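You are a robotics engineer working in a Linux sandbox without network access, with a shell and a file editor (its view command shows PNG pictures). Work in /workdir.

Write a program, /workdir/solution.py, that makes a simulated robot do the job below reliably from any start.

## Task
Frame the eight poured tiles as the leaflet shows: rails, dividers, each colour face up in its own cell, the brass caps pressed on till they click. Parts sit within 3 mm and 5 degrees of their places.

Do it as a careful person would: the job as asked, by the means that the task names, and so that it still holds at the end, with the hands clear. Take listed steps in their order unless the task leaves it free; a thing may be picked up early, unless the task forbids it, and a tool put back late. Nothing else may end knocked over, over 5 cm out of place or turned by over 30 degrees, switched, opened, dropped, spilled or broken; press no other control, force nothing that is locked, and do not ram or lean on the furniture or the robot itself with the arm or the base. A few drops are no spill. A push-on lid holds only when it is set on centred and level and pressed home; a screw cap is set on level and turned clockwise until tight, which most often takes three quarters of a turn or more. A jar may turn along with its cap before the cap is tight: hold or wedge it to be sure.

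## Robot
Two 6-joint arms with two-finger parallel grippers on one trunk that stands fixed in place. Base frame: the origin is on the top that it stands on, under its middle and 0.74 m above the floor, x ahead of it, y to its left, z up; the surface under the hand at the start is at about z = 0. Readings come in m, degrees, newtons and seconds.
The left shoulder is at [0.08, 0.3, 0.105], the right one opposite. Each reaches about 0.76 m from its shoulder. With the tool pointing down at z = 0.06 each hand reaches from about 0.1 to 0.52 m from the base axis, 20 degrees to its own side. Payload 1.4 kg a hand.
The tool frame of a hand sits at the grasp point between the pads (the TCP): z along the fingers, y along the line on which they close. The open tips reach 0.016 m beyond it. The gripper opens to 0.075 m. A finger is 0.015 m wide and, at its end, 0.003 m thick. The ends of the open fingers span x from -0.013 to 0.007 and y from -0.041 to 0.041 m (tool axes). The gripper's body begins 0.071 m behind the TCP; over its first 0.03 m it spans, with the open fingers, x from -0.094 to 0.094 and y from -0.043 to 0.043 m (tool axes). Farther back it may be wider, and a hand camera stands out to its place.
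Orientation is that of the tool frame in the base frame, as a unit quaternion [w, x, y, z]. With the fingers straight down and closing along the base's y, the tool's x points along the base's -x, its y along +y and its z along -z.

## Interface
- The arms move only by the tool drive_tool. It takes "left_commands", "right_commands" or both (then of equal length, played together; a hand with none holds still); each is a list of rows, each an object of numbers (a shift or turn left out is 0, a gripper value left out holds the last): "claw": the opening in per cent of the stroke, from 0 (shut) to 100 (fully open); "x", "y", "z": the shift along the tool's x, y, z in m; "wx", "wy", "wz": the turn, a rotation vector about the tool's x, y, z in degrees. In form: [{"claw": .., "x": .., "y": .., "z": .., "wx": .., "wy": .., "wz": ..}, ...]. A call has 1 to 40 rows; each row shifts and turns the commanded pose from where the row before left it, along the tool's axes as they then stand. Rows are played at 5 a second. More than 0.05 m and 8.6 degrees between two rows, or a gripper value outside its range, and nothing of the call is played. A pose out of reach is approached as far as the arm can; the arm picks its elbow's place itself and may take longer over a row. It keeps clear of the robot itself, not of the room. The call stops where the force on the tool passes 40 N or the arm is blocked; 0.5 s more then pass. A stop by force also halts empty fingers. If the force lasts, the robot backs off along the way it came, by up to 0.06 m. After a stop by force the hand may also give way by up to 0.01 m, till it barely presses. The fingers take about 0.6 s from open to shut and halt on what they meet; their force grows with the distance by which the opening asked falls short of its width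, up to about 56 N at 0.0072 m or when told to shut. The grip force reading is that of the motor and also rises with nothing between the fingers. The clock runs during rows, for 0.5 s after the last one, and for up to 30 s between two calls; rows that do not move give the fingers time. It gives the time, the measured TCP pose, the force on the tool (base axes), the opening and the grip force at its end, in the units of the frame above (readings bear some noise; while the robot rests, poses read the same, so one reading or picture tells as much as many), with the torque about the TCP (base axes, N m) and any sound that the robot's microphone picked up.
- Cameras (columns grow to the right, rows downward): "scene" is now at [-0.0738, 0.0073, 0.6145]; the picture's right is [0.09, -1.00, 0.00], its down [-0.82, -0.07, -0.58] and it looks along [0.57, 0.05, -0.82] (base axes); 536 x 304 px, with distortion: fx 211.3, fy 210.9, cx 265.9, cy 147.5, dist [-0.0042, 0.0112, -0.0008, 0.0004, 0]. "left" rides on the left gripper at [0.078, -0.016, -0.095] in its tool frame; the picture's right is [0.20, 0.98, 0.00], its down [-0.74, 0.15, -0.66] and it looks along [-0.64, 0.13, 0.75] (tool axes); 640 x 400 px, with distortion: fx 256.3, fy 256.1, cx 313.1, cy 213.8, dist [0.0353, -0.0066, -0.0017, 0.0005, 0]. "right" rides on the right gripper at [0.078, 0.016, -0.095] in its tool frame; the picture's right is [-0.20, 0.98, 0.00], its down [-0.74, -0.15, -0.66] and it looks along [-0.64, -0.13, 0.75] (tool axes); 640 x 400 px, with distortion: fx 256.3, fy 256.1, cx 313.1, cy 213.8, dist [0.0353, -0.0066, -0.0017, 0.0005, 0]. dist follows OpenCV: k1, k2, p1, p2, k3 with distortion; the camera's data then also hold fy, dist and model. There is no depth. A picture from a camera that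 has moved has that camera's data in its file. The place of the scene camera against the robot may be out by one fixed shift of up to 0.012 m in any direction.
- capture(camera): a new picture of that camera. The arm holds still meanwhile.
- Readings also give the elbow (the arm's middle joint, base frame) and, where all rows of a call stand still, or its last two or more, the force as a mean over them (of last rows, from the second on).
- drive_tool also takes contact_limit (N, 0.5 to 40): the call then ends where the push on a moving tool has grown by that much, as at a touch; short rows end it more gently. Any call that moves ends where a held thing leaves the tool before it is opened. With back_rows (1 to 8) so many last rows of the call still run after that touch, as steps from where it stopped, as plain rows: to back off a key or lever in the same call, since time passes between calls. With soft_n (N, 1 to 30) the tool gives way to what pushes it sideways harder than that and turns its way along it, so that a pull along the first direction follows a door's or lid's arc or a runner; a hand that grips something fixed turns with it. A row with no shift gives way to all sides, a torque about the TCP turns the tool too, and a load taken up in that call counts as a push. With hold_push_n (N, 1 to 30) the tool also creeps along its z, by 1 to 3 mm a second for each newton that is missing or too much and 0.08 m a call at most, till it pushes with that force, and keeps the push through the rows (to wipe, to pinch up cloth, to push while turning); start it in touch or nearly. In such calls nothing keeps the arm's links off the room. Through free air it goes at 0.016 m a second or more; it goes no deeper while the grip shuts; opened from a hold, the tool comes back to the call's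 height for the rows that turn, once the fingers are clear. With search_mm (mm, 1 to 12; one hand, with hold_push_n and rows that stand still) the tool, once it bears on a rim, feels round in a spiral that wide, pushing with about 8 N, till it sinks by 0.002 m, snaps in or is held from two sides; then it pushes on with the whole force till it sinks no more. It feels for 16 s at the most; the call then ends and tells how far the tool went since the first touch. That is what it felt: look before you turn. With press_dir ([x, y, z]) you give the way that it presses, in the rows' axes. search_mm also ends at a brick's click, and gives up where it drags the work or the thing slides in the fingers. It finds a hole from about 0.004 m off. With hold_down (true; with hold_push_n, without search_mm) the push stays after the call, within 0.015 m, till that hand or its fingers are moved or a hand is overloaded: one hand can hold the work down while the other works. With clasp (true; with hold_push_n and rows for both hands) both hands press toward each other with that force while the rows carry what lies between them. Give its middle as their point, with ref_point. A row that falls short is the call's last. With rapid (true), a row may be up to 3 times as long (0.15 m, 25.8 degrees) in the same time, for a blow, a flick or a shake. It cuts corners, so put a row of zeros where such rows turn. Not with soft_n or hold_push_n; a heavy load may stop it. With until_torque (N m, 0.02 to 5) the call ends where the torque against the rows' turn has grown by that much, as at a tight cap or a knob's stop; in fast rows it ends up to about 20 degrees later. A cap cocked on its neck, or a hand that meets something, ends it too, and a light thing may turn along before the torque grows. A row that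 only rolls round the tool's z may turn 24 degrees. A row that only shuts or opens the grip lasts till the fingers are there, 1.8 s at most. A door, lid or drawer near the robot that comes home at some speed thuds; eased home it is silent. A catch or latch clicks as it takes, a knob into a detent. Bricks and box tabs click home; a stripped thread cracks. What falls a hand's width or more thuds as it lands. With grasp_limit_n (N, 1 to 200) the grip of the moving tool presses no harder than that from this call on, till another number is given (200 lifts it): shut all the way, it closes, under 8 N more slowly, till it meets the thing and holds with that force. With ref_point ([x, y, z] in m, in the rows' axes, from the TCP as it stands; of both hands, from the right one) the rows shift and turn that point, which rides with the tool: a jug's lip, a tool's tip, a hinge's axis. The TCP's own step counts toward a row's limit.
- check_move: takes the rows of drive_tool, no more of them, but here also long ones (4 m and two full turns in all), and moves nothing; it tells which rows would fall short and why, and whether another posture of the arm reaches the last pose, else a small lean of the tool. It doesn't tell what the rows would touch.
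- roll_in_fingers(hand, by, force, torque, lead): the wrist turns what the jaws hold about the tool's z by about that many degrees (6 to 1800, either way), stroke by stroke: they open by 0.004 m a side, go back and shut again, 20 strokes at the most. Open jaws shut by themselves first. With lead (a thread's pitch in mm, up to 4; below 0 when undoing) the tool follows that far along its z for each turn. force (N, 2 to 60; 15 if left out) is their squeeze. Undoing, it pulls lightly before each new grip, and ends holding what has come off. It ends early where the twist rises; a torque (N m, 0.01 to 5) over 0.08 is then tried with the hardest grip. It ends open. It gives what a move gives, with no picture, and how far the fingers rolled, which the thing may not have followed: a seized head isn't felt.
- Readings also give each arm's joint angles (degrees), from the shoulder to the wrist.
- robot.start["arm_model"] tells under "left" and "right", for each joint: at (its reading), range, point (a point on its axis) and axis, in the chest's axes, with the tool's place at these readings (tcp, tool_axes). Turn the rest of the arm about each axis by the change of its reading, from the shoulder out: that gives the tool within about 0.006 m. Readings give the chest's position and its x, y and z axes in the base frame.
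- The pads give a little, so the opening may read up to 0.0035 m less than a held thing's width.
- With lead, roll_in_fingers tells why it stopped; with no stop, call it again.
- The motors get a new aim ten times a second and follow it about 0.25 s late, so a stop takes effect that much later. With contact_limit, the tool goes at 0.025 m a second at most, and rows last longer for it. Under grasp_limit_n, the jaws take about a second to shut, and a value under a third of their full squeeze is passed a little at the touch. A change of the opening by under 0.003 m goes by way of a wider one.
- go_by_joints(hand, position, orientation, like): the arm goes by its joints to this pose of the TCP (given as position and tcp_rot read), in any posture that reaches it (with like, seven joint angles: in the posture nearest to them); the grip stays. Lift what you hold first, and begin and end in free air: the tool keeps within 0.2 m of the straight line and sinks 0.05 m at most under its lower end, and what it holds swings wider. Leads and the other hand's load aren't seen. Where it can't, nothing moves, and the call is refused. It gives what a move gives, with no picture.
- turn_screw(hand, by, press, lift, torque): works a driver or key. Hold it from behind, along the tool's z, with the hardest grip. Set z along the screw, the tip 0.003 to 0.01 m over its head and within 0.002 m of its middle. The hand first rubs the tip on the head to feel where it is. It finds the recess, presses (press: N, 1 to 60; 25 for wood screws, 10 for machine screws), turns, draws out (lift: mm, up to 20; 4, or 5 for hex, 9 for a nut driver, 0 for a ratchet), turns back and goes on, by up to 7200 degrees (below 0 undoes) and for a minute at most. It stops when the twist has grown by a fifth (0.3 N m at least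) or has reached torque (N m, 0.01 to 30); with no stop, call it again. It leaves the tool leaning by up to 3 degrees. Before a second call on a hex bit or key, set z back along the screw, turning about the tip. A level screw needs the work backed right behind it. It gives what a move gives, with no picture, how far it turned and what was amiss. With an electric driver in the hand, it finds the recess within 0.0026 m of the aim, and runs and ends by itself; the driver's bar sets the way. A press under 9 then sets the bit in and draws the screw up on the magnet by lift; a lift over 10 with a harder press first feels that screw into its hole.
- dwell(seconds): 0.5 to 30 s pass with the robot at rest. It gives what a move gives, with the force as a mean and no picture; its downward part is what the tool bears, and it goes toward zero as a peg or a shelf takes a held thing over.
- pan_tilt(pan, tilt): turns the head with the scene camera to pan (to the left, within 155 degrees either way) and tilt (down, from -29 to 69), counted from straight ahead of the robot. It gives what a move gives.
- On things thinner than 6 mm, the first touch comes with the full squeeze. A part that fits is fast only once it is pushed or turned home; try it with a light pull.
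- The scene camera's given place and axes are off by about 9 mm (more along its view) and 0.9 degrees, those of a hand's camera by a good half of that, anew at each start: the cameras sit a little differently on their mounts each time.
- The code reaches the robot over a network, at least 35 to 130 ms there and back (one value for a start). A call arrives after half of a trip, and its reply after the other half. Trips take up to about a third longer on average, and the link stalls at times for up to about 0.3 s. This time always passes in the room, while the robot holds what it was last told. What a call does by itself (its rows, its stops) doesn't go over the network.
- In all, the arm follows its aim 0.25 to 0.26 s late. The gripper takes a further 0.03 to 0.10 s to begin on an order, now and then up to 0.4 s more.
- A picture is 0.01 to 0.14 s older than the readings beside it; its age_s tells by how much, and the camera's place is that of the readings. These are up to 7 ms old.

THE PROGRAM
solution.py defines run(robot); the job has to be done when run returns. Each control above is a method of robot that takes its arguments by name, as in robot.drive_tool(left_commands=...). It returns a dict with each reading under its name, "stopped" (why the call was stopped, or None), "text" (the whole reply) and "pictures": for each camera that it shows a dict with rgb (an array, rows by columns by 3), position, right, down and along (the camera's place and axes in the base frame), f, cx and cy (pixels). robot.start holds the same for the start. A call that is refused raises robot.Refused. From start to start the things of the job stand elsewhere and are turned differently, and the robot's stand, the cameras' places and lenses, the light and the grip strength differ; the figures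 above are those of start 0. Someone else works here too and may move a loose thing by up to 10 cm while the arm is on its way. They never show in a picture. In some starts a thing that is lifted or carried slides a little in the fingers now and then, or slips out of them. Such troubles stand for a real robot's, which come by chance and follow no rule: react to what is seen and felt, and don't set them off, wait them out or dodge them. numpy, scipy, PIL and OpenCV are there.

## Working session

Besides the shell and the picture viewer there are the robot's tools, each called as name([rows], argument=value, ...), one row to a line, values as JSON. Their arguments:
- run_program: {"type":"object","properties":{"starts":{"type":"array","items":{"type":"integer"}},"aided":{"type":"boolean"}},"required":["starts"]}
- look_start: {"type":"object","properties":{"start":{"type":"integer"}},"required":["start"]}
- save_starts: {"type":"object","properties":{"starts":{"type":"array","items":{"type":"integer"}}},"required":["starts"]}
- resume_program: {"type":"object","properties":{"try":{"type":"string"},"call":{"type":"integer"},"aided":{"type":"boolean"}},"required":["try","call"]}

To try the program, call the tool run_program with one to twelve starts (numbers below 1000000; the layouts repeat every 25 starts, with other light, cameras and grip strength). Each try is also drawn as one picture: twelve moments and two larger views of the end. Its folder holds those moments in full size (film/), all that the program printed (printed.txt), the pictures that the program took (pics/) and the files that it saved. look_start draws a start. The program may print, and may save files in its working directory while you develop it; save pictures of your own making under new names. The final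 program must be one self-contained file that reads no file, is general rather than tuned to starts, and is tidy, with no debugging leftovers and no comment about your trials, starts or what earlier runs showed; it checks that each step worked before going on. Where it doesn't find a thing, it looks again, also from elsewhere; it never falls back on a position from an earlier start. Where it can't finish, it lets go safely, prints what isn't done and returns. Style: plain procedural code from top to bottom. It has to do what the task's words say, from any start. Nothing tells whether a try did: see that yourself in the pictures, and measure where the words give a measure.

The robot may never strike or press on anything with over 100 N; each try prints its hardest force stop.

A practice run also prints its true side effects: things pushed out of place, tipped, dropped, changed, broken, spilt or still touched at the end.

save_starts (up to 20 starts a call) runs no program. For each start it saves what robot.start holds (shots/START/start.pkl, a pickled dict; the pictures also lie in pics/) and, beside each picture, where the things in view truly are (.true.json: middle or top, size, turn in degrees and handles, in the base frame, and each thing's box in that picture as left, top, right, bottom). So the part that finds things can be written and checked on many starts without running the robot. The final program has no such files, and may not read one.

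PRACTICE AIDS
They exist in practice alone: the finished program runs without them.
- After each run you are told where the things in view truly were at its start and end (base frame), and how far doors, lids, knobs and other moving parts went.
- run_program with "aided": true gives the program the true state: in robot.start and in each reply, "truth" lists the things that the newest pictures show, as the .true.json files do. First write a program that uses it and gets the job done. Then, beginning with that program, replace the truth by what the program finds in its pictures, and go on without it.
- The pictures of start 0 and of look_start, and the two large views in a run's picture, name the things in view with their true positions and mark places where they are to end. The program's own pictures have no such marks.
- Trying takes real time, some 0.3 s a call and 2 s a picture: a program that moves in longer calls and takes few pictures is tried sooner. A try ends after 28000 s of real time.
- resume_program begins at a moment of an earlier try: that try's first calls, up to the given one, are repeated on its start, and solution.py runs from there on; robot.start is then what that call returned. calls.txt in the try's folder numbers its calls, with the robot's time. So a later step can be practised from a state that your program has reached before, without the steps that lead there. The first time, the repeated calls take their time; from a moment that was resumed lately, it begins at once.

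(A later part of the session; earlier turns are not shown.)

```bash
cd /workdir; cat src/p1*.py src/p2*.py
```

```text
"""Frames eight poured tiles with a two-armed robot.

One Kalman filter holds the poses of all parts and the errors of both arms. Every picture corrects it by
fitting the edges of the known shapes. Parts are picked and set in the leaflet's order, and each step is
checked in a picture. Lengths are in metres unless they are multiplied by MM.
"""
import itertools

import cv2
import numpy as np
from scipy.spatial import ConvexHull
from scipy.spatial.transform import Rotation

MM = 0.001
DEG = np.pi / 180
HANDS = ("left", "right")
X, Y, Z = np.eye(3)
DOWN = np.diag([-1.0, 1.0, -1.0])


class Failed(Exception):
    """A step did not work."""


# ---------------------------------------------------------------- poses (all take stacks as well)

def skew(v):
    return np.cross(np.eye(3), np.asarray(v, float)[..., None, :])


def turn(vector):
    """Rotation matrix of a rotation vector."""
    k = skew(vector)
    angle = np.linalg.norm(vector, axis=-1)[..., None, None]
    return np.eye(3) + np.sinc(angle / np.pi) * k + 0.5 * np.sinc(angle / (2 * np.pi)) ** 2 * k @ k


def turn_vector(matrix):
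    return Rotation.from_matrix(matrix.reshape(-1, 3, 3)).as_rotvec().reshape(matrix.shape[:-1])


def pose(place=(0, 0, 0), axes=np.eye(3)):
    result = np.zeros(np.broadcast_shapes(np.shape(place)[:-1], axes.shape[:-2]) + (4, 4))
    result[..., :3, :3], result[..., :3, 3], result[..., 3, 3] = axes, place, 1
    return result


def flat_pose(x, y, z, yaw):
    return pose((x, y, z), turn(Z * yaw))


def yaw_of(frame):
    return np.arctan2(frame[..., 1, 0], frame[..., 0, 0])


def inverse(frame):
    axes = np.swapaxes(frame[..., :3, :3], -1, -2)
    return pose(-(axes @ frame[..., :3, 3:])[..., 0], axes)


def apply(frame, points):
    return points @ np.swapaxes(frame[..., :3, :3], -1, -2) + frame[..., None, :3, 3]


def shifted(frame, shift):
    return pose(shift) @ frame


def step(six):
    """Pose of a small shift and rotation vector."""
    return pose(six[..., :3], turn(six[..., 3:]))


def gap(start, goal):
    """Shift and rotation vector from one pose to another, in the outer frame's axes."""
    spin = turn_vector(goal[..., :3, :3] @ np.swapaxes(start[..., :3, :3], -1, -2))
    return np.concatenate([goal[..., :3, 3] - start[..., :3, 3], spin], -1)


def moved(frame, six):
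    return pose(frame[..., :3, 3] + six[..., :3], turn(six[..., 3:]) @ frame[..., :3, :3])


def carry_over(frame):
    """Matrix that takes a small step in a frame to the same step in the outer frame."""
    axes = frame[:3, :3]
    return np.block([[axes, skew(frame[:3, 3]) @ axes], [np.zeros((3, 3)), axes]])


def squared_up(axes):
    return Rotation.from_matrix(np.array(axes, float)).as_matrix()


def ramp(value, low, high):
    return np.clip((value - low) / (high - low), 0, 1)


def spread(shift, angle):
    """Six standard deviations from millimetres and degrees."""
    return np.r_[np.broadcast_to(shift, 3) * MM, np.broadcast_to(angle, 3) * DEG]


def is_near(one, other, shift, angle):
    """Whether two poses are within so many millimetres and degrees along each axis."""
    return (np.abs(gap(one, other)) < spread(shift, angle)).all(-1)


# ---------------------------------------------------------------- arms

JOINTS = [0, 1, 3, 4, 5, 6]
LINK_MASSES = np.array([0.1, 1.4, 1.0, 0.45, 0.4, 0.7])
# An arm that is stretched farther reads its own friction as a large force.
LEAST_ELBOW = 30 * DEG
# An arm's errors: joint offsets, sag of four joints, the base, the tool, and a rest that varies with place.
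REST_SPREAD = spread((0.8, 0.8, 1.0), 0.15)
ERROR_SPREAD = np.r_[[2.5 * DEG] * 6, [0.3 * DEG] * 4, spread((12, 12, 8), 1.0), spread(4, 1.0), REST_SPREAD]


def make_arm(start, hand):
    model = start["arm_model"][hand]
    chest = np.array(start["chest position"])
    axes = np.array(model["axis"])[JOINTS]
    return {
        "hand": hand,
        "at": np.radians(model["at"])[JOINTS],
        "range": np.radians(model["range"])[JOINTS],
        "points": np.array(model["point"])[JOINTS] + chest,
        "axes": axes / np.linalg.norm(axes, axis=1, keepdims=True),
        "tool": pose(model["tcp"] + chest, squared_up(np.transpose(model["tool_axes"]))),
        "errors": np.zeros(len(ERROR_SPREAD)),
        "awkward": [],
    }


def chain(arm, joints):
    """The tool's pose as read, and each joint's point and axis."""
    turns = turn(arm["axes"] * (joints - arm["at"])[..., None])
    links = pose(arm["points"] - (turns @ arm["points"][..., None])[..., 0], turns)
    for i in range(1, 6):
        links[..., i, :, :] = links[..., i - 1, :, :] @ links[..., i, :, :]
    points = (links[..., :3, :3] @ arm["points"][..., None])[..., 0] + links[..., :3, 3]
    return links[..., 5, :, :] @ arm["tool"], points, (links[..., :3, :3] @ arm["axes"][..., None])[..., 0]


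def jacobian(tool, points, axes):
    return np.swapaxes(np.concatenate([np.cross(axes, tool[..., None, :3, 3] - points), axes], -1), -1, -2)


def gravity_torques(tool, points, axes):
    middles = (points[..., 1:4, :] + points[..., 2:5, :]) / 2
    centres = np.concatenate([points[..., 1:2, :], middles, points[..., 5:, :],
                              apply(tool, np.array([[-0.043, 0, -0.09]]))], -2)
    moments = np.cumsum((centres * LINK_MASSES[:, None])[..., ::-1, :], -2)[..., ::-1, :]
    levers = moments - points * np.cumsum(LINK_MASSES[::-1])[::-1, None]
    return (np.cross(levers, -9.81 * Z) * axes).sum(-1)


def true_chain(arm, joints):
    """Like chain, but the tool is where the estimated errors put it."""
    errors = arm["errors"]
    bent = joints + errors[:6]
    bent[..., 1:5] += errors[6:10] * gravity_torques(*chain(arm, joints))[..., 1:5]
    tool, points, axes = chain(arm, bent)
    base = step(errors[10:16])
    return moved(base @ tool @ step(errors[16:22]), errors[22:]), apply(base, points), axes @ base[:3, :3].T


def error_effects(arm, joints):
    """Step of the tool, in its own axes, for each of the arm's errors."""
    tool, points, axes = true_chain(arm, joints)
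    local = carry_over(pose(axes=tool[:3, :3].T))
    swing = local @ jacobian(tool, points, axes)
    sag = (swing * gravity_torques(tool, points, axes))[:, 1:5]
    return np.hstack([swing, sag, carry_over(inverse(tool)), np.eye(6), local])


def first_guess(arm, goal):
    wrist = apply(goal, np.array([[-0.043, 0, -0.131]]))[..., 0, :] - arm["points"][0]
    bearing = np.arctan2(wrist[..., 1], wrist[..., 0])
    roll = (bearing - np.arctan2(-goal[..., 0, 1], goal[..., 1, 1]) + np.pi) % (2 * np.pi) - np.pi
    joints = np.zeros(bearing.shape + (6,)) + (0, 0.6, 1.2, 1.0, np.pi / 2, 0)
    joints[..., 0], joints[..., 5] = bearing * np.sign(arm["axes"][0, 2]), -roll
    return joints


def solve(arm, goal, guess=None, model=true_chain):
    """Joint angles for a tool pose, and the angle that is left to the nearest limit (below 0: no way)."""
    joints = first_guess(arm, goal) if guess is None else np.zeros(goal.shape[:-2] + (6,)) + guess
    weights = np.array([1, 1, 1, 0.2, 0.2, 0.2])
    for _ in range(12):
        state = model(arm, joints)
        miss = gap(state[0], goal) * weights
        if np.abs(miss).max() < 2e-5:
            break
        slope = np.swapaxes(jacobian(*state), -1, -2) * weights
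        change = np.linalg.solve(slope @ np.swapaxes(slope, -1, -2) + 1e-5 * np.eye(6), slope @ miss[..., None])
        joints = joints + change[..., 0] / np.maximum(1, 2 * np.abs(change).max(-2))
    room = np.minimum(joints - arm["range"][:, 0], arm["range"][:, 1] - joints).min(-1)
    room = np.minimum(room, (joints[..., 2] - LEAST_ELBOW) / 3)
    return joints, np.where(np.abs(miss).max(-1) < 5e-4, room, -1.0)


# ---------------------------------------------------------------- shapes (in millimetres)

# Colours as they look once the picture is scaled so that the table has its own colour.
TABLE = np.array([205.0, 180.0, 135.0])
COLOURS = {
    "grey": (120, 122, 121), "wood": (240, 220, 155), "peg": (190, 130, 72), "brown": (108, 82, 62),
    "white": (250, 250, 238), "brass": (190, 140, 30), "bore": (85, 55, 10), "black": (45, 42, 38),
    "teal": (47, 170, 174), "gold": (238, 175, 62), "cream": (252, 242, 195), "green": (136, 212, 47),
    "blue": (70, 90, 182), "purple": (108, 58, 145), "pink": (255, 130, 178), "red": (212, 56, 53),
}
SIDE_LIGHT = np.array([0.55, 0.49, 0.42])
TILES = ("teal", "gold", "cream", "green", "blue", "purple", "pink", "red")
SIZES = {"nest": (182, 310, 11.4), "board": (160, 288, 8), "long rail": (288, 22, 12), "short rail": (160, 22, 12),
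         "cap": (16, 16, 13), "long divider": (243, 12, 10), "short divider": (115, 12, 10)}
SIZES.update({colour: (50, 50, 20) for colour in TILES})
HALF = {kind: np.array(size) * MM / 2 for kind, size in SIZES.items()}
PARTS = list(SIZES)[2:]
# A part that has tumbled counts as a kind of its own, with a level frame: its name with one of these endings.
STANCES = ("", " on its side", " upside down")
BOARD_TOP = 13 * MM
TILE_BEVEL = 0.8
# Pixels by which light and blur may make a whole body look fatter or thinner.
GROWTH = 0.6


def solid(corners, colour, side_light=SIDE_LIGHT):
    """A convex solid with its faces, their colours, and sample points along its edges."""
    corners = np.array(corners, float) * MM
    planes = ConvexHull(corners).equations
    planes = planes[np.unique(np.round(planes, 5) + 0.0, axis=0, return_index=True)[1]]
    lies_on = np.abs(corners @ planes[:, :3].T + planes[:, 3]) < 1e-7
    edges = []
    for i, j in itertools.combinations(range(len(corners)), 2):
        faces = planes[lies_on[i] & lies_on[j], :3]
        if len(faces) >= 2:
            span = corners[j] - corners[i]
            count = max(1, round(np.linalg.norm(span) / (1.5 * MM)))
            edges += [np.r_[corners[i] + span * (k + 0.5) / count, span / count, faces[0], faces[1]]
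                      for k in range(count)]
    colours = np.where(planes[:, 2:3] > 0.5, 1.0, side_light) * COLOURS[colour]
    return {"corners": corners, "planes": planes, "edges": np.array(edges), "colour": colour, "colours": colours}


def block(colour, xs, ys, zs, side_light=SIDE_LIGHT):
    return solid(list(itertools.product(xs, ys, zs)), colour, side_light)


def turned(colour, x, y, rings):
    angles = np.arange(12) * np.pi / 6
    return solid([(x + 1.02 * r * np.cos(a), y + 1.02 * r * np.sin(a), z) for r, z in rings for a in angles], colour)


def finger(side, pad, shift=0.0):
    """The solids of one finger, from its tip up, grown by pad."""
    rings = [[(x, side * (y + shift), z) for x in (7 + pad, back - pad) for y in (inner - pad, outer + pad)]
             for z, back, inner, outer in ((16 + pad, -5.5, 0.4, 3.1), (-10.2, -27.5, 1, 7.6),
                                           (-46.1, -61.9, 3.9, 22.5), (-62.6, -98.5, 5.4, 51))]
    return [solid(lower + upper, "black") for lower, upper in zip(rings, rings[1:])]


def upright(kind):
    return kind.removesuffix(STANCES[1]).removesuffix(STANCES[2])


def is_bar(kind):
    return upright(kind).endswith(("rail", "divider"))


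def tipped(kind, angle):
    """The turn by which a part goes from one stance toward the next."""
    return turn((X if is_bar(kind) else Y) * angle * DEG)


def stance_turn(kind):
    """The pose of the upright part in the frame of a stance."""
    return pose(axes=tipped(kind, 90 * STANCES.index(kind.removeprefix(upright(kind)))))


def make_shapes():
    rounded = [np.multiply(signs, np.array([25, 25, 10]) - TILE_BEVEL * (1 - axis))
               for signs in itertools.product((-1, 1), repeat=3) for axis in (X, Y, Z)]
    shapes = {colour: [solid(rounded, colour)] for colour in TILES}
    walls = [((-90.9, -80.7), (-155.1, 155.1)), ((80.7, 90.9), (30, 155.1)), ((80.7, 90.9), (-155.1, -30)),
             ((-80.7, 80.7), (144.7, 155.1)), ((-80.7, 80.7), (-155.1, -144.7))]
    shapes["nest"] = [block("grey", xs, ys, (-5.7, 5.7)) for xs, ys in walls]
    shapes["nest"] += [block("black", (-80.7, 80.7), (-144.7, 144.7), (-5.7, -0.7)),
                       block("grey", (80.7, 90.9), (-30, 30), (-5.7, -0.7))]
    shapes["board"] = [block("wood", (-80, 80), (-144, 144), (-4, 4), 0.45 * SIDE_LIGHT),
                       block("brass", (80, 103), (-12, 12), (-4, -2))]
    shapes["board"] += [turned("peg", x, y, ((3.9, 4), (3.9, 22.5), (3, 24))) for x in (-69, 69) for y in (-133, 133)]
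    shapes["long rail"] = [block("brown", (-144, 144), (-11, 11), (-6, 0)),
                           block("brown", (-121.5, 121.5), (-11, 11), (0, 6))]
    shapes["short rail"] = [block("brown", (-57.5, 57.5), (-11, 11), (-6, 0)),
                            block("brown", (-80, 80), (-11, 11), (0, 6))]
    shapes["long divider"] = [block("white", (-121.5, 121.5), (-6, 6), (-5, 0))]
    shapes["long divider"] += [block("white", (x - 25.5, x + 25.5), (-6, 6), (0, 5)) for x in (-96, -32, 32, 96)]
    shapes["short divider"] = [block("white", (-57.5, 57.5), (-6, 6), (0, 5))]
    shapes["short divider"] += [block("white", (x - 25.5, x + 25.5), (-6, 6), (-5, 0)) for x in (-32, 32)]
    shapes["cap"] = [turned("brass", 0, 0, ((8, -6.5), (8, 2.5), (6, 5.3), (2.5, 6.5))),
                     turned("bore", 0, 0, ((4.3, -6.55), (4.3, -6.45)))]
    for kind in [part + stance for part in PARTS for stance in STANCES[1:]]:
        shapes[kind] = [solid(apply(stance_turn(kind), part["corners"]) / MM, part["colour"])
                        for part in shapes[upright(kind)]]
        HALF[kind] = np.abs(stance_turn(kind)[:3, :3] @ HALF[upright(kind)])
    return shapes


SHAPES = make_shapes()
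FINGER_MASKS = {side: finger(side, 0.8) for side in (-1, 1)}
PALM_MASK = [block("black", (-95, 9), (-90, 90), (-100, -64.5))]


# ---------------------------------------------------------------- pictures

def to_pixels(view, rays):
    k1, k2, p1, p2, k3 = view["dist"]
    x, y = rays[..., 0], rays[..., 1]
    square = np.minimum(x * x + y * y, 4)
    scale = 1 + square * (k1 + square * (k2 + square * k3))
    return np.stack([view["f"] * (x * scale + 2 * p1 * x * y + p2 * (square + 2 * x * x)) + view["cx"],
                     view["fy"] * (y * scale + p1 * (square + 2 * y * y) + 2 * p2 * x * y) + view["cy"]], -1)


def to_rays(view, pixels):
    lens = np.array([[view["f"], 0, view["cx"]], [0, view["fy"], view["cy"]], [0, 0, 1]])
    return cv2.undistortPoints(np.array(pixels, float).reshape(-1, 1, 2), lens, np.array(view["dist"])).reshape(-1, 2)


def project(view, points):
    """Pixels of points in the camera's frame; those behind it land far outside the picture."""
    depth = points[..., 2:]
    return np.where(depth > 0.01, to_pixels(view, points[..., :2] / np.maximum(depth, 0.01)), -1e4)


def sample(image, pixels, outside=cv2.BORDER_CONSTANT):
    pixels = pixels.astype(np.float32)
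    return cv2.remap(image, pixels[..., 0], pixels[..., 1], cv2.INTER_LINEAR, borderMode=outside)


def cast(rays, bodies):
    """Depth, colour and body number along camera rays.

    A body is (solids, pose in the camera, use). Its use is true if its edges are to be matched, False if it is
    only background, and None if it masks the picture.
    """
    rays = np.c_[rays, np.ones(len(rays))].astype(np.float32)
    depth, colour, owner = np.full(len(rays), 9.0), np.tile(TABLE, (len(rays), 1)), np.full(len(rays), -1)
    for number, (solids, frame, _) in enumerate(bodies):
        for part in solids:
            corners = apply(frame, part["corners"])
            if corners[:, 2].min() > 0.01:
                flat = corners[:, :2] / corners[:, 2:]
                (left, top), (right, bottom) = flat.min(0), flat.max(0)
                near = np.flatnonzero((rays[:, 0] > left) & (rays[:, 0] < right)
                                      & (rays[:, 1] > top) & (rays[:, 1] < bottom))
            else:
                near = np.arange(len(rays) * (corners[:, 2].max() > 0.01))
            normals = part["planes"][:, :3] @ frame[:3, :3].T
            heights = part["planes"][:, 3] - normals @ frame[:3, 3]
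            front = heights > 0
            if not len(near) or not front.any():
                continue
            nearness = (normals / -heights[:, None]).astype(np.float32) @ rays[near].T
            face, entry = nearness[front].argmin(0), nearness[front].min(0)
            hit = entry > np.maximum(nearness[~front].max(0), 1 / depth[near])
            depth[near[hit]], owner[near[hit]] = 1 / entry[hit], number
            colour[near[hit]] = part["colours"][front][face[hit]]
    return depth, colour, owner


def edge_samples(view, bodies, spacing):
    """Visible points on the bodies' edges: place in the camera's frame, normal in the picture, body number."""
    height, width = view["image"].shape[:2]
    found = [np.zeros((0, 6))]
    for number, (solids, frame, use) in enumerate(bodies):
        if not use:
            continue
        edges = np.vstack([part["edges"] for part in solids])
        points, spans = apply(frame, edges[:, :3]), edges[:, 3:6] @ frame[:3, :3].T
        eye = inverse(frame)[:3, 3] - edges[:, :3]
        first, second = (eye * edges[:, 6:9]).sum(1) > 0, (eye * edges[:, 9:]).sum(1) > 0
        depth = np.maximum(points[:, 2:], 0.01)
        along = (spans[:, :2] - points[:, :2] / depth * spans[:, 2:]) / depth
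        length = np.linalg.norm(along, axis=1) + 1e-12
        pixels = project(view, points)
        keep = (first != second) | first & ((edges[:, 6:9] * edges[:, 9:]).sum(1) < 0.75)
        keep &= (points[:, 2] > 0.03) & (pixels > 3).all(1) & (pixels < (width - 4, height - 4)).all(1)
        keep &= np.arange(len(edges)) * 0.618034 % 1 < length * view["f"] / spacing
        found.append(np.c_[points, -along[:, 1] / length, along[:, 0] / length, np.full(len(edges), number)][keep])
    found = np.vstack(found)
    return found[cast(found[:, :2] / found[:, 2:3], bodies)[0] > found[:, 2] - 0.4 * MM]


def match_edges(view, bodies, reach, scale):
    """Edge samples (with the way out of their body), how many pixels off each is found, and how alike it looks.

    The hand's shadow changes colours, so close to it a lone edge may also match any sharp edge, as second best.
    """
    samples = edge_samples(view, bodies, (3 if view["camera"] == "scene" else 5) * scale)
    rays, normals = samples[:, :2] / samples[:, 2:3], samples[:, 3:5] * scale / view["f"]
    half, span = 5, int(np.ceil(reach / scale)) + 1
    across = np.arange(-half, half)[:, None] + 0.5
    _, colours, owners = cast((rays[:, None] + across * normals[:, None]).reshape(-1, 2), bodies)
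    steps = np.diff(colours.reshape(-1, 2 * half, 3), axis=1)
    masks, owners = np.array([use is None for _, _, use in bodies] + [False]), owners.reshape(-1, 2 * half)
    samples = np.c_[samples, (owners[:, [0, -1]] == samples[:, 5:]) @ (1, -1)]
    heights = np.linalg.norm(steps, axis=2)
    lone = ((heights[:, 1:-1] > 20).sum(1) == 1) & (samples[:, 2] < 0.2)
    keep = (heights[:, half - 1] > 20) & ~masks[owners].any(1)
    if not keep.any():
        return samples[keep], np.zeros(0), np.zeros(0)
    samples, rays, normals = samples[keep], rays[keep], normals[keep]
    taps = np.arange(1 - half, half)
    blur = np.exp(-0.5 * ((taps[:, None] - taps) / 1.1) ** 2) / (1.1 * 2.5066)
    wanted, plain, window = blur @ steps[keep], blur[half - 1], np.exp(-0.5 * (taps / 3) ** 2)

    image = view["image"] if scale == 1 else cv2.GaussianBlur(view["image"], (0, 0), 0.6 * scale)
    lines = rays[:, None] + (np.arange(-half - span, half + span)[:, None] + 0.5) * normals[:, None]
    sideways = (normals[:, ::-1] * (-1.2, 1.2))[:, None]
    profile = sum(sample(image, to_pixels(view, lines + k * sideways), cv2.BORDER_REPLICATE) for k in (-1, 0, 1)) / 3
    seen = np.lib.stride_tricks.sliding_window_view(np.diff(profile, axis=1), len(taps), axis=1)
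    seen_power = np.einsum("nsci,i->ns", seen * seen, window) + 1e-3
    wanted_power, plain_power = np.einsum("nic,i->n", wanted * wanted, window)[:, None], plain ** 2 @ window
    cross, sharp = np.einsum("nsci,nic->ns", seen, wanted * window[:, None]), np.linalg.norm(seen @ (plain * window), axis=2)
    likeness = np.hstack([
        cross / (2 * np.sqrt(seen_power * wanted_power)) + cross / (seen_power + wanted_power),
        0.75 * sharp / np.sqrt(seen_power * plain_power) * ramp(sharp / plain_power, 6, 22) * lone[keep, None]])
    cross, offsets = np.hstack([cross, sharp]), np.tile(np.arange(-span, span + 1), 2)
    peaks = (cross >= np.roll(cross, 1, 1)) & (cross >= np.roll(cross, -1, 1)) & (np.abs(offsets) < span)
    likeness = np.where(peaks, likeness, -1)
    best, rows = (likeness - 0.15 * (offsets / span) ** 2).argmax(1), np.arange(len(samples))
    before, peak, after = cross[rows, best - 1], cross[rows, best], cross[rows, best + 1]
    fraction = np.clip(0.5 * (before - after) / np.minimum(before - 2 * peak + after, -1e-6), -0.5, 0.5)
    return samples, (offsets[best] + fraction) * scale, likeness[rows, best]


def edge_slopes(view, samples, frame):
    """Pixels that each sample moves for a small step of its body in the body's own axes."""
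    rays = samples[:, :2] / samples[:, 2:3]
    slopes = np.c_[samples[:, 3:5], -(samples[:, 3:5] * rays).sum(1)] * view["f"] / samples[:, 2:3] @ frame[:3, :3]
    return np.c_[slopes, np.cross(apply(inverse(frame), samples[:, :3]), slopes)]


def weigh(samples, slopes, likeness, misses, scale):
    """Weighted slopes for a fit that lets each body grow or shrink a little."""
    weights = np.clip((likeness - 0.35) / 0.4, 0, 1) / (1.5 * scale * (1 + misses ** 2)) ** 2
    growth = (samples[:, 5] == np.unique(samples[:, 5])[:, None]) * samples[:, 6]
    weighted = slopes.T * weights
    return weighted - weighted @ growth.T / (growth ** 2 @ weights + GROWTH ** -2) @ (growth * weights)


def given_pose(picture):
    return pose(picture["position"], squared_up(np.transpose([picture["right"], picture["down"], picture["along"]])))


def tolerances(view, samples):
    """Pixels by which each edge sample may be off and still agree."""
    return 1 + 0.4 * MM * view["f"] / samples[:, 2]


def is_crosswise(slopes):
    """Which edge samples tell where a body lies along its length."""
    return np.abs(slopes[:, 0]) > 0.4 * np.linalg.norm(slopes[:, :3], axis=1)


def fit_alone(scenes, solids, frame, doubt, stages, stress=1):
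    """Fits one body with the cameras fixed. Gives its pose, its edge samples and the share of them that agree.

    A scene is a view, the pose in its camera of the space that the body is in, and the other bodies in the view.
    Crosswise edges count stress times.
    """
    firmness, offset = np.linalg.inv(doubt), np.zeros(6)
    for reach, scale in stages:
        matches = []
        for view, outer, others in scenes:
            own = outer @ frame @ step(offset)
            bodies = [(solids, own, True)] + [(shape, place, use and False) for shape, place, use in others]
            samples, misses, likeness = match_edges(view, bodies, reach, scale)
            matches.append((samples, misses, likeness, edge_slopes(view, samples, own), tolerances(view, samples)))
        samples, misses, likeness, slopes, sizes = map(np.concatenate, zip(*matches))
        change = np.zeros(6)
        for width in np.geomspace(reach, 0.5 * scale + 0.1 * reach, 8):
            weighted = weigh(samples, slopes, likeness, (misses - slopes @ change) / (width * sizes), scale)
            change = np.linalg.solve(weighted @ slopes + firmness, weighted @ misses - firmness @ offset)
        offset = offset + change
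    agree = (likeness > 0.45) & (np.abs(misses - slopes @ change) < sizes)
    counts = np.where(is_crosswise(slopes), stress, 1)
    return frame @ step(offset), counts.sum(), counts @ agree / max(counts.sum(), 1)


def find_mount(view, nominal, opening):
    """The camera's pose in the tool's frame, from the outline of the open fingers; None if they are not seen."""
    tips = [part for side in (-1, 1) for part in finger(side, 0, opening / MM / 2)[:2]]
    outline = np.zeros(view["image"].shape[:2], np.uint8)
    for part in tips:
        pixels = project(view, apply(inverse(nominal), part["corners"]))
        cv2.fillConvexPoly(outline, cv2.convexHull(pixels.astype(np.int32)), 1)
    dark = (view["image"].max(2) < 85) & (np.ptp(view["image"], axis=2) < 30)
    overlap = cv2.matchTemplate(dark[110:290, 130:500].astype(np.float32) - 0.5,
                                outline[150:250, 170:460].astype(np.float32) - 0.5, cv2.TM_CCORR)
    row, column = np.unravel_index(overlap.argmax(), overlap.shape)
    tool = shifted(inverse(nominal), np.array([column - 40, row - 40, 0]) * 0.12 / view["f"])
    for stages in (((16, 2), (10, 2)), ((6, 1), (3, 1), (2, 1))):
        palm = PALM_MASK, tool @ pose(Z * 0.0195), None
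        tool, count, share = fit_alone([(view, np.eye(4), [palm])], tips, tool, np.diag(spread(8, 0.3) ** 2), stages)
    return inverse(tool) if count > 30 and share > 0.7 else None
```

```bash
cd /workdir; cat src/p3*.py
```

```text
# ---------------------------------------------------------------- the filter

KINDS = ["nest", "board"] + ["long rail"] * 2 + ["short rail"] * 2 + ["cap"] * 4 + ["long divider"]
KINDS += ["short divider"] * 3 + list(TILES)
VIEW_SPREAD = spread(0.12, 0.05)
BOARD_PLAY = spread((0.45, 0.45, 0.05), (0.02, 0.02, 0.15))
UNSEEN = {"samples": 0, "agreement": 0.0, "worse half": 0.0, "ends": 0.0}
world = {}


def set_up(robot):
    """Everything that the program knows lives in world; each arm, thing and the head own a slot in the filter."""
    start = robot.start
    world.update(robot=robot, reply=start, clicks=0, random=np.random.default_rng(0), head={"errors": np.zeros(6)},
                 bare=np.zeros(MAP_SIZE, np.uint8), room=np.full(MAP_SIZE, -1.0))
    world["things"] = [dict(UNSEEN, kind=kind, state="lost", pose=np.eye(4), moves=0) for kind in KINDS]
    world.update({kind: world["things"][KINDS.index(kind)] for kind in ("nest", "board", "long divider")})
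    for hand in HANDS:
        arm = world[hand] = make_arm(start, hand)
        arm["joints"] = arm["aim"] = arm["rest joints"] = arm["at"]
        arm["nominal mount"] = arm["mount"] = inverse(arm["tool"]) @ given_pose(start["pictures"][hand])
    spreads = []
    for owner, own in [(world[hand], ERROR_SPREAD) for hand in HANDS] + [(world["head"], spread((7, 7, 14), 0.6))] + [
            (thing, spread(1, 1)) for thing in world["things"]]:
        owner["slot"] = np.arange(len(own)) + len(spreads)
        spreads += list(own)
    world["doubt"] = np.diag(np.square(spreads))


def forget(slot, spreads):
    world["doubt"][slot, :] = world["doubt"][:, slot] = 0
    loosen(slot, spreads)


def loosen(slot, spreads):
    world["doubt"][slot, slot] += spreads ** 2


def grip_doubt(thing, spreads):
    """Doubt of a held thing that may have moved by so much about the point where it is pinched, in the tool's axes."""
    link = carry_over(inverse(thing["pose"]) @ pose(Z * 0.011))
    return link * spreads ** 2 @ link.T


def loosen_grip(thing, spreads):
    world["doubt"][np.ix_(thing["slot"], thing["slot"])] += grip_doubt(thing, spreads)


def lay(thing, frame, shift=4.0, angle=4.0):
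    """Notes that a thing lies flat at about this pose."""
    thing.update(state="loose", pose=flat_pose(*frame[:3, 3], yaw_of(frame)))
    forget(thing["slot"], spread((shift, shift, 0.05), (0.03, 0.03, angle)))


def tie(thing, frame, anchor, spreads):
    """Notes that a thing sits at this pose on another, give or take so much."""
    thing.update(state="set", pose=anchor["pose"] @ frame)
    link, doubt = carry_over(inverse(frame)), world["doubt"]
    doubt[thing["slot"]] = link @ doubt[anchor["slot"]]
    doubt[:, thing["slot"]] = doubt[:, anchor["slot"]] @ link.T
    loosen(thing["slot"], spreads)


def jolt_board():
    """The board may have moved within the little play of its nest, and what is set on it moves along."""
    board, links = world["board"], np.zeros((len(world["doubt"]), 6))
    for thing in world["things"][1:]:
        if thing["state"] == "set":
            links[thing["slot"]] = carry_over(inverse(thing["pose"]) @ board["pose"]) * (1, 1, 0, 0, 0, 1)
            loosen(thing["slot"], spread((0.2, 0.2, 0), (0, 0, 0.1)) * (thing is not board))
    shift_estimate(0.4 * links @ gap(np.eye(4), inverse(board["pose"]) @ world["nest"]["pose"]))
    kept = np.eye(len(links))
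    kept[:, board["slot"]] -= 0.4 * links
    world["doubt"] = kept @ world["doubt"] @ kept.T + 0.64 * links * BOARD_PLAY ** 2 @ links.T


def shift_estimate(change):
    for owner in (world["left"], world["right"], world["head"]):
        owner["errors"] = owner["errors"] + change[owner["slot"]]
    for thing in world["things"]:
        thing["pose"] = thing["pose"] @ step(change[thing["slot"]])


def age_rest(arm, joints):
    """The part of an arm's error that varies with place is forgotten as the arm travels."""
    way = gap(chain(arm, arm["rest joints"])[0], chain(arm, joints)[0])
    kept = np.exp(-np.linalg.norm(way / spread(150, 45)) - 0.02)
    rest = arm["slot"][-6:]
    arm["errors"] = np.r_[arm["errors"][:-6], arm["errors"][-6:] * kept]
    arm["rest joints"] = joints
    world["doubt"][rest, :] *= kept
    world["doubt"][:, rest] *= kept
    loosen(rest, REST_SPREAD * np.sqrt(1 - kept ** 2))
    loosen(arm["slot"], ERROR_SPREAD * 0.004)


def camera_pose(view):
    if view["camera"] == "scene":
        return view["given"] @ step(world["head"]["errors"])
    arm = world[view["camera"]]
    return true_chain(arm, view["joints"])[0] @ arm["mount"]


def camera_effects(view):
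    """Step of the camera, in its own axes, for each number in the filter."""
    effects = np.zeros((6, len(world["doubt"])))
    if view["camera"] == "scene":
        effects[:, world["head"]["slot"]] = np.eye(6)
    else:
        arm = world[view["camera"]]
        effects[:, arm["slot"]] = carry_over(inverse(arm["mount"])) @ error_effects(arm, view["joints"])
    return effects


def hand_masks(view):
    if view["camera"] == "scene":
        return []
    tool = inverse(world[view["camera"]]["mount"])
    return [(FINGER_MASKS[side], tool @ pose(Y * side * view["opening"] / 2), None) for side in (-1, 1)] + [
        (PALM_MASK, tool, None)]


def bodies_in(view):
    """What should show in a view. The pose of a held thing is kept in the frame of its tool."""
    outer, bodies = inverse(camera_pose(view)), []
    for thing in world["things"]:
        if thing["state"] == view["camera"]:
            bodies.append((SHAPES[thing["kind"]], inverse(world[thing["state"]]["mount"]) @ thing["pose"], thing))
        elif thing["state"] in ("loose", "set"):
            frame = outer @ thing["pose"]
            reach = 0.7 if view["camera"] != "scene" else 2
            if -0.1 < frame[2, 3] and np.linalg.norm(frame[:3, 3]) < reach:
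                bodies.append((SHAPES[thing["kind"]], frame, thing))
    return bodies + hand_masks(view)


def scene_of(view):
    return view, inverse(camera_pose(view)), bodies_in(view)


def tint(colours):
    """Colours in a space where distance tells how unlike they are."""
    logs = np.log(np.asarray(colours, np.float32) + 15)
    return logs @ np.array([[0.23, 2, 0], [0.23, -2, 2], [0.23, 0, -2]], np.float32)


def aim_roughly(view):
    """Searches the camera poses that the filter allows for the one whose colours agree best with the picture."""
    height, width = view["image"].shape[:2]
    grid = np.stack(np.meshgrid(np.arange(0, width, 4), np.arange(0, height, 4)), -1)
    rays, bodies = to_rays(view, grid), bodies_in(view)
    depth, colours, owners = cast(rays, bodies)
    riding = np.array([use is None or use["state"] in HANDS for _, _, use in bodies] + [False])[owners]
    telling = (owners >= 0) & ~riding & (np.linalg.norm(tint(colours) - tint(TABLE), axis=1) > 0.35)
    chosen = world["random"].permutation(np.flatnonzero(telling))[:500]
    effects = camera_effects(view)
    allowed = effects @ world["doubt"] @ effects.T
    if len(chosen) < 20:
        return np.zeros(len(world["doubt"]))
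    points, wanted = np.c_[rays[chosen], np.ones(len(chosen))] * depth[chosen, None], tint(colours[chosen])
    image = tint(cv2.GaussianBlur(view["image"], (0, 0), 1.5))
    image[cv2.resize(riding.reshape(grid.shape[:2]).astype(np.uint8), (width, height)) > 0] = 0
    mean, cloud = np.zeros(6), allowed * 1.5
    for _ in range(10):
        tries = world["random"].multivariate_normal(mean, cloud, 500, method="cholesky")
        seen = sample(image, project(view, apply(inverse(step(tries)), points)))
        best = tries[np.argsort(-np.exp(-((seen - wanted) ** 2).sum(-1) / 0.15).sum(1))[:35]]
        mean, cloud = best.mean(0), np.cov(best.T) * 1.2 + cloud * 0.15
    return world["doubt"] @ effects.T @ np.linalg.solve(allowed, mean)


def fit_edges(view, change, things):
    """Moves the estimate till the edges of these things meet. Notes how well each agrees, and gives the new doubt."""
    doubt, effects, wanted = world["doubt"], camera_effects(view), [id(thing) for thing in things]
    shift_estimate(change)
    for thing in world["things"]:
        thing.update(UNSEEN)
    for reach, scale in stages_for(view):
        bodies = [(shape, frame, use and id(use) in wanted and use) for shape, frame, use in bodies_in(view)]
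        samples, misses, likeness = match_edges(view, bodies, reach, scale)
        numbers = np.unique(samples[:, 5]).astype(int)
        if not len(numbers):
            return doubt
        links, slopes = np.zeros((len(numbers), 6, len(doubt))), np.zeros((len(samples), len(numbers), 6))
        members = samples[:, 5] == numbers[:, None]
        for i, number in enumerate(numbers):
            _, frame, thing = bodies[number]
            links[i] = -carry_over(inverse(frame)) @ effects * (thing["state"] not in HANDS)
            links[i, :, thing["slot"]] += np.eye(6)
            slopes[members[i], i] = edge_slopes(view, samples[members[i]], frame)
        crosswise = is_crosswise(slopes.sum(1))
        links, slopes = links.reshape(-1, len(doubt)), slopes.reshape(len(samples), -1)
        allowed = links @ doubt @ links.T + np.diag(np.tile(VIEW_SPREAD, len(numbers)) ** 2)
        whole, left = misses + slopes @ (links @ change), misses
        sizes, trusted = tolerances(view, samples), np.ones(len(samples), bool)
        for width in np.geomspace(reach, 0.5 * scale + 0.1 * reach, 8):
            weighted = weigh(samples, slopes, likeness * trusted, left / (width * sizes), scale)
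            blend = np.linalg.inv(np.eye(len(allowed)) + weighted @ slopes @ allowed)
            pull = blend @ weighted @ whole
            left = whole - slopes @ (allowed @ pull)
            agreeing = (likeness > 0.45) & (np.abs(left) < sizes)
            shares = (members & agreeing).sum(1) / members.sum(1)
            trusted = (shares > 0.4) @ members if reach <= 3 and width < 1.2 else trusted
        shift_estimate(doubt @ (links.T @ pull) - change)
        change = doubt @ (links.T @ pull)
    for number, own in zip(numbers, members):
        ahead = apply(inverse(bodies[number][1]), samples[:, :3])[:, 0] > 0
        *halves, ends = [(agreeing[own & part].sum() + 2) / ((own & part).sum() + 3) for part in (ahead, ~ahead, crosswise)]
        bodies[number][2].update({"samples": own.sum(), "agreement": agreeing[own].mean(), "worse half": min(halves),
                                  "ends": ends})
    gain = links @ doubt
    doubt = doubt - gain.T @ blend @ weighted @ slopes @ gain
    return (doubt + doubt.T) / 2


def stages_for(view):
    """How far to seek edges, and how much to blur, in pixels, from coarse to fine."""
    return ((5, 1), (3, 1)) if view["camera"] == "scene" else ((16, 3), (10, 2), (5, 1), (3, 1))


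def may_be_hidden(view, thing):
    """Whether something tall may stand between a hand's camera and a distant loose thing."""
    if view["camera"] == "scene" or thing["state"] != "loose":
        return False
    sight = np.linspace(camera_pose(view)[:3, 3], thing["pose"][:3, 3], 20)
    return np.linalg.norm(sight[-1] - sight[0]) > 0.22 and tall_distance(sight).min() < 0


def snapshot():
    return world["doubt"].copy(), [(owner, dict(owner)) for owner in [world[name] for name in HANDS + ("head",)] + world["things"]]


def restore(saved):
    world["doubt"] = saved[0].copy()
    for owner, old in saved[1]:
        owner.update(old)


def study(view):
    """Corrects the filter with a picture. Tells whether the picture could be matched with what is known."""
    before = snapshot()
    things = [thing for thing in world["things"] if not may_be_hidden(view, thing)]
    effects, doubt = camera_effects(view), world["doubt"]
    blur = np.sqrt(np.diag(effects @ doubt @ effects.T) @ [25, 25, 10, 1, 1, 0.5]) * view["f"]
    for attempt in range(int(blur > 8), 3):
        new_doubt = fit_edges(view, aim_roughly(view) if attempt else np.zeros(len(doubt)), things)
        marks = np.array([(thing["samples"], thing["agreement"]) for thing in things if thing["state"] not in HANDS])
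        view["agreement"] = marks.prod(1).sum() / max(marks[:, 0].sum(), 1)
        if view["agreement"] > 0.55 or marks[:, 0].sum() < 15 and not attempt:
            world["doubt"] = new_doubt
            return True
        restore(before)
    world["doubt"] = fit_edges(view, np.zeros(len(doubt)), [thing for thing in things if thing["state"] in HANDS])
    return False


def refit(view, thing, doubt, lift=0.0):
    """Seeks a thing within this doubt from many starts, and moves it if it clearly fits better there."""
    outer = inverse(world[thing["state"]]["mount"] if thing["state"] in HANDS else camera_pose(view))
    shape, others = SHAPES[thing["kind"]], [body for body in bodies_in(view) if body[2] is not thing]
    shifts = world["random"].multivariate_normal(np.r_[Z * lift, 0, 0, 0], doubt, 30, method="cholesky")
    starts, before, needed = thing["pose"] @ step(shifts), snapshot(), max(thing["agreement"] + 0.18, 0.5)
    for stages, kept in ((((9, 1), (4, 1)), 4), (((6, 1), (3, 1), (3, 1)), 1)):
        fits = [fit_alone([(view, outer, others)], shape, start, doubt / 6, stages) for start in starts]
        fits.sort(key=lambda fit: -fit[1] * fit[2] / (fit[1] + 3))
        starts = [fit[0] for fit in fits[:kept]]
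    if fits[0][2] > needed:
        thing["pose"] = fits[0][0]
        forget(thing["slot"], spread(0.05, 0.05))
        world["doubt"][np.ix_(thing["slot"], thing["slot"])] += doubt / 16
        study(view)
        if thing["agreement"] < needed:
            restore(before)


def evenly_lit(view):
    """The picture, scaled smoothly so that the table and the board have their own colours all over it."""
    image = view["rgb"].astype(np.float32)
    height, width = image.shape[:2]
    x, y = np.meshgrid(np.linspace(-1, 1, width), np.linspace(-height / width, height / width, height))
    terms = np.dstack([np.ones_like(x), x, y, x * x, x * y, y * y])
    rays = to_rays(view, np.stack(np.meshgrid(np.arange(0, width, 6), np.arange(0, height, 6)), -1))
    _, colours, owners = cast(rays, bodies_in(view))
    camera = camera_pose(view)
    ways = np.c_[rays, np.ones(len(rays))] @ camera[:3, :3].T
    ground = camera[:2, 3] + ways[:, :2] * camera[2, 3] / np.maximum(-ways[:, 2:], 1e-3)
    table = (np.abs(ground - (0.35, world["nest"]["pose"][1, 3])) < (0.35, 0.5)).all(1)
    table &= (room_at(ground) > 0) | (not world["bare"].any())
    plain = (owners < 0) & table | (colours == COLOURS["wood"]).all(1)
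    some = image[::6, ::6].reshape(-1, 3)
    ratios = np.log((some + 1) / colours)
    plain &= (np.ptp(ratios, axis=1) < 0.3) & (ratios.mean(1) > -0.7)
    if plain.sum() < 40:
        return image
    ratios, rows = ratios[plain], terms[::6, ::6].reshape(-1, 6)[plain]
    field = np.vstack([np.median(ratios, axis=0), np.zeros((5, 3))])
    for scatter in (0.2, 0.15, 0.1, 0.07, 0.07):
        weighted = rows.T / (1 + ((ratios - rows @ field) ** 2).sum(1) / scatter ** 2) ** 2
        field = np.linalg.solve(weighted @ rows + np.diag([0, 1, 1, 2, 2, 2]), weighted @ ratios)
    light = terms @ field
    bounded = np.clip(light.mean(2, keepdims=True), *np.percentile((rows @ field).mean(1), (1, 99)))
    return image / np.exp(bounded + np.median(rows @ field - (rows @ field).mean(1, keepdims=True), axis=0)).astype(np.float32)


def make_view(camera, picture):
    view = dict(picture, camera=camera, given=given_pose(picture))
    if camera != "scene":
        arm = world[camera]
        view["opening"] = world["reply"][camera + "_opening"]
        view["joints"] = solve(arm, view["given"] @ inverse(arm["nominal mount"]), arm["joints"], chain)[0]
        age_rest(arm, view["joints"])
    view["image"] = evenly_lit(view)
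    view["clear"] = clear_of_arms(view) if camera == "scene" else np.ones(view["image"].shape[:2], np.uint8)
    return view
```

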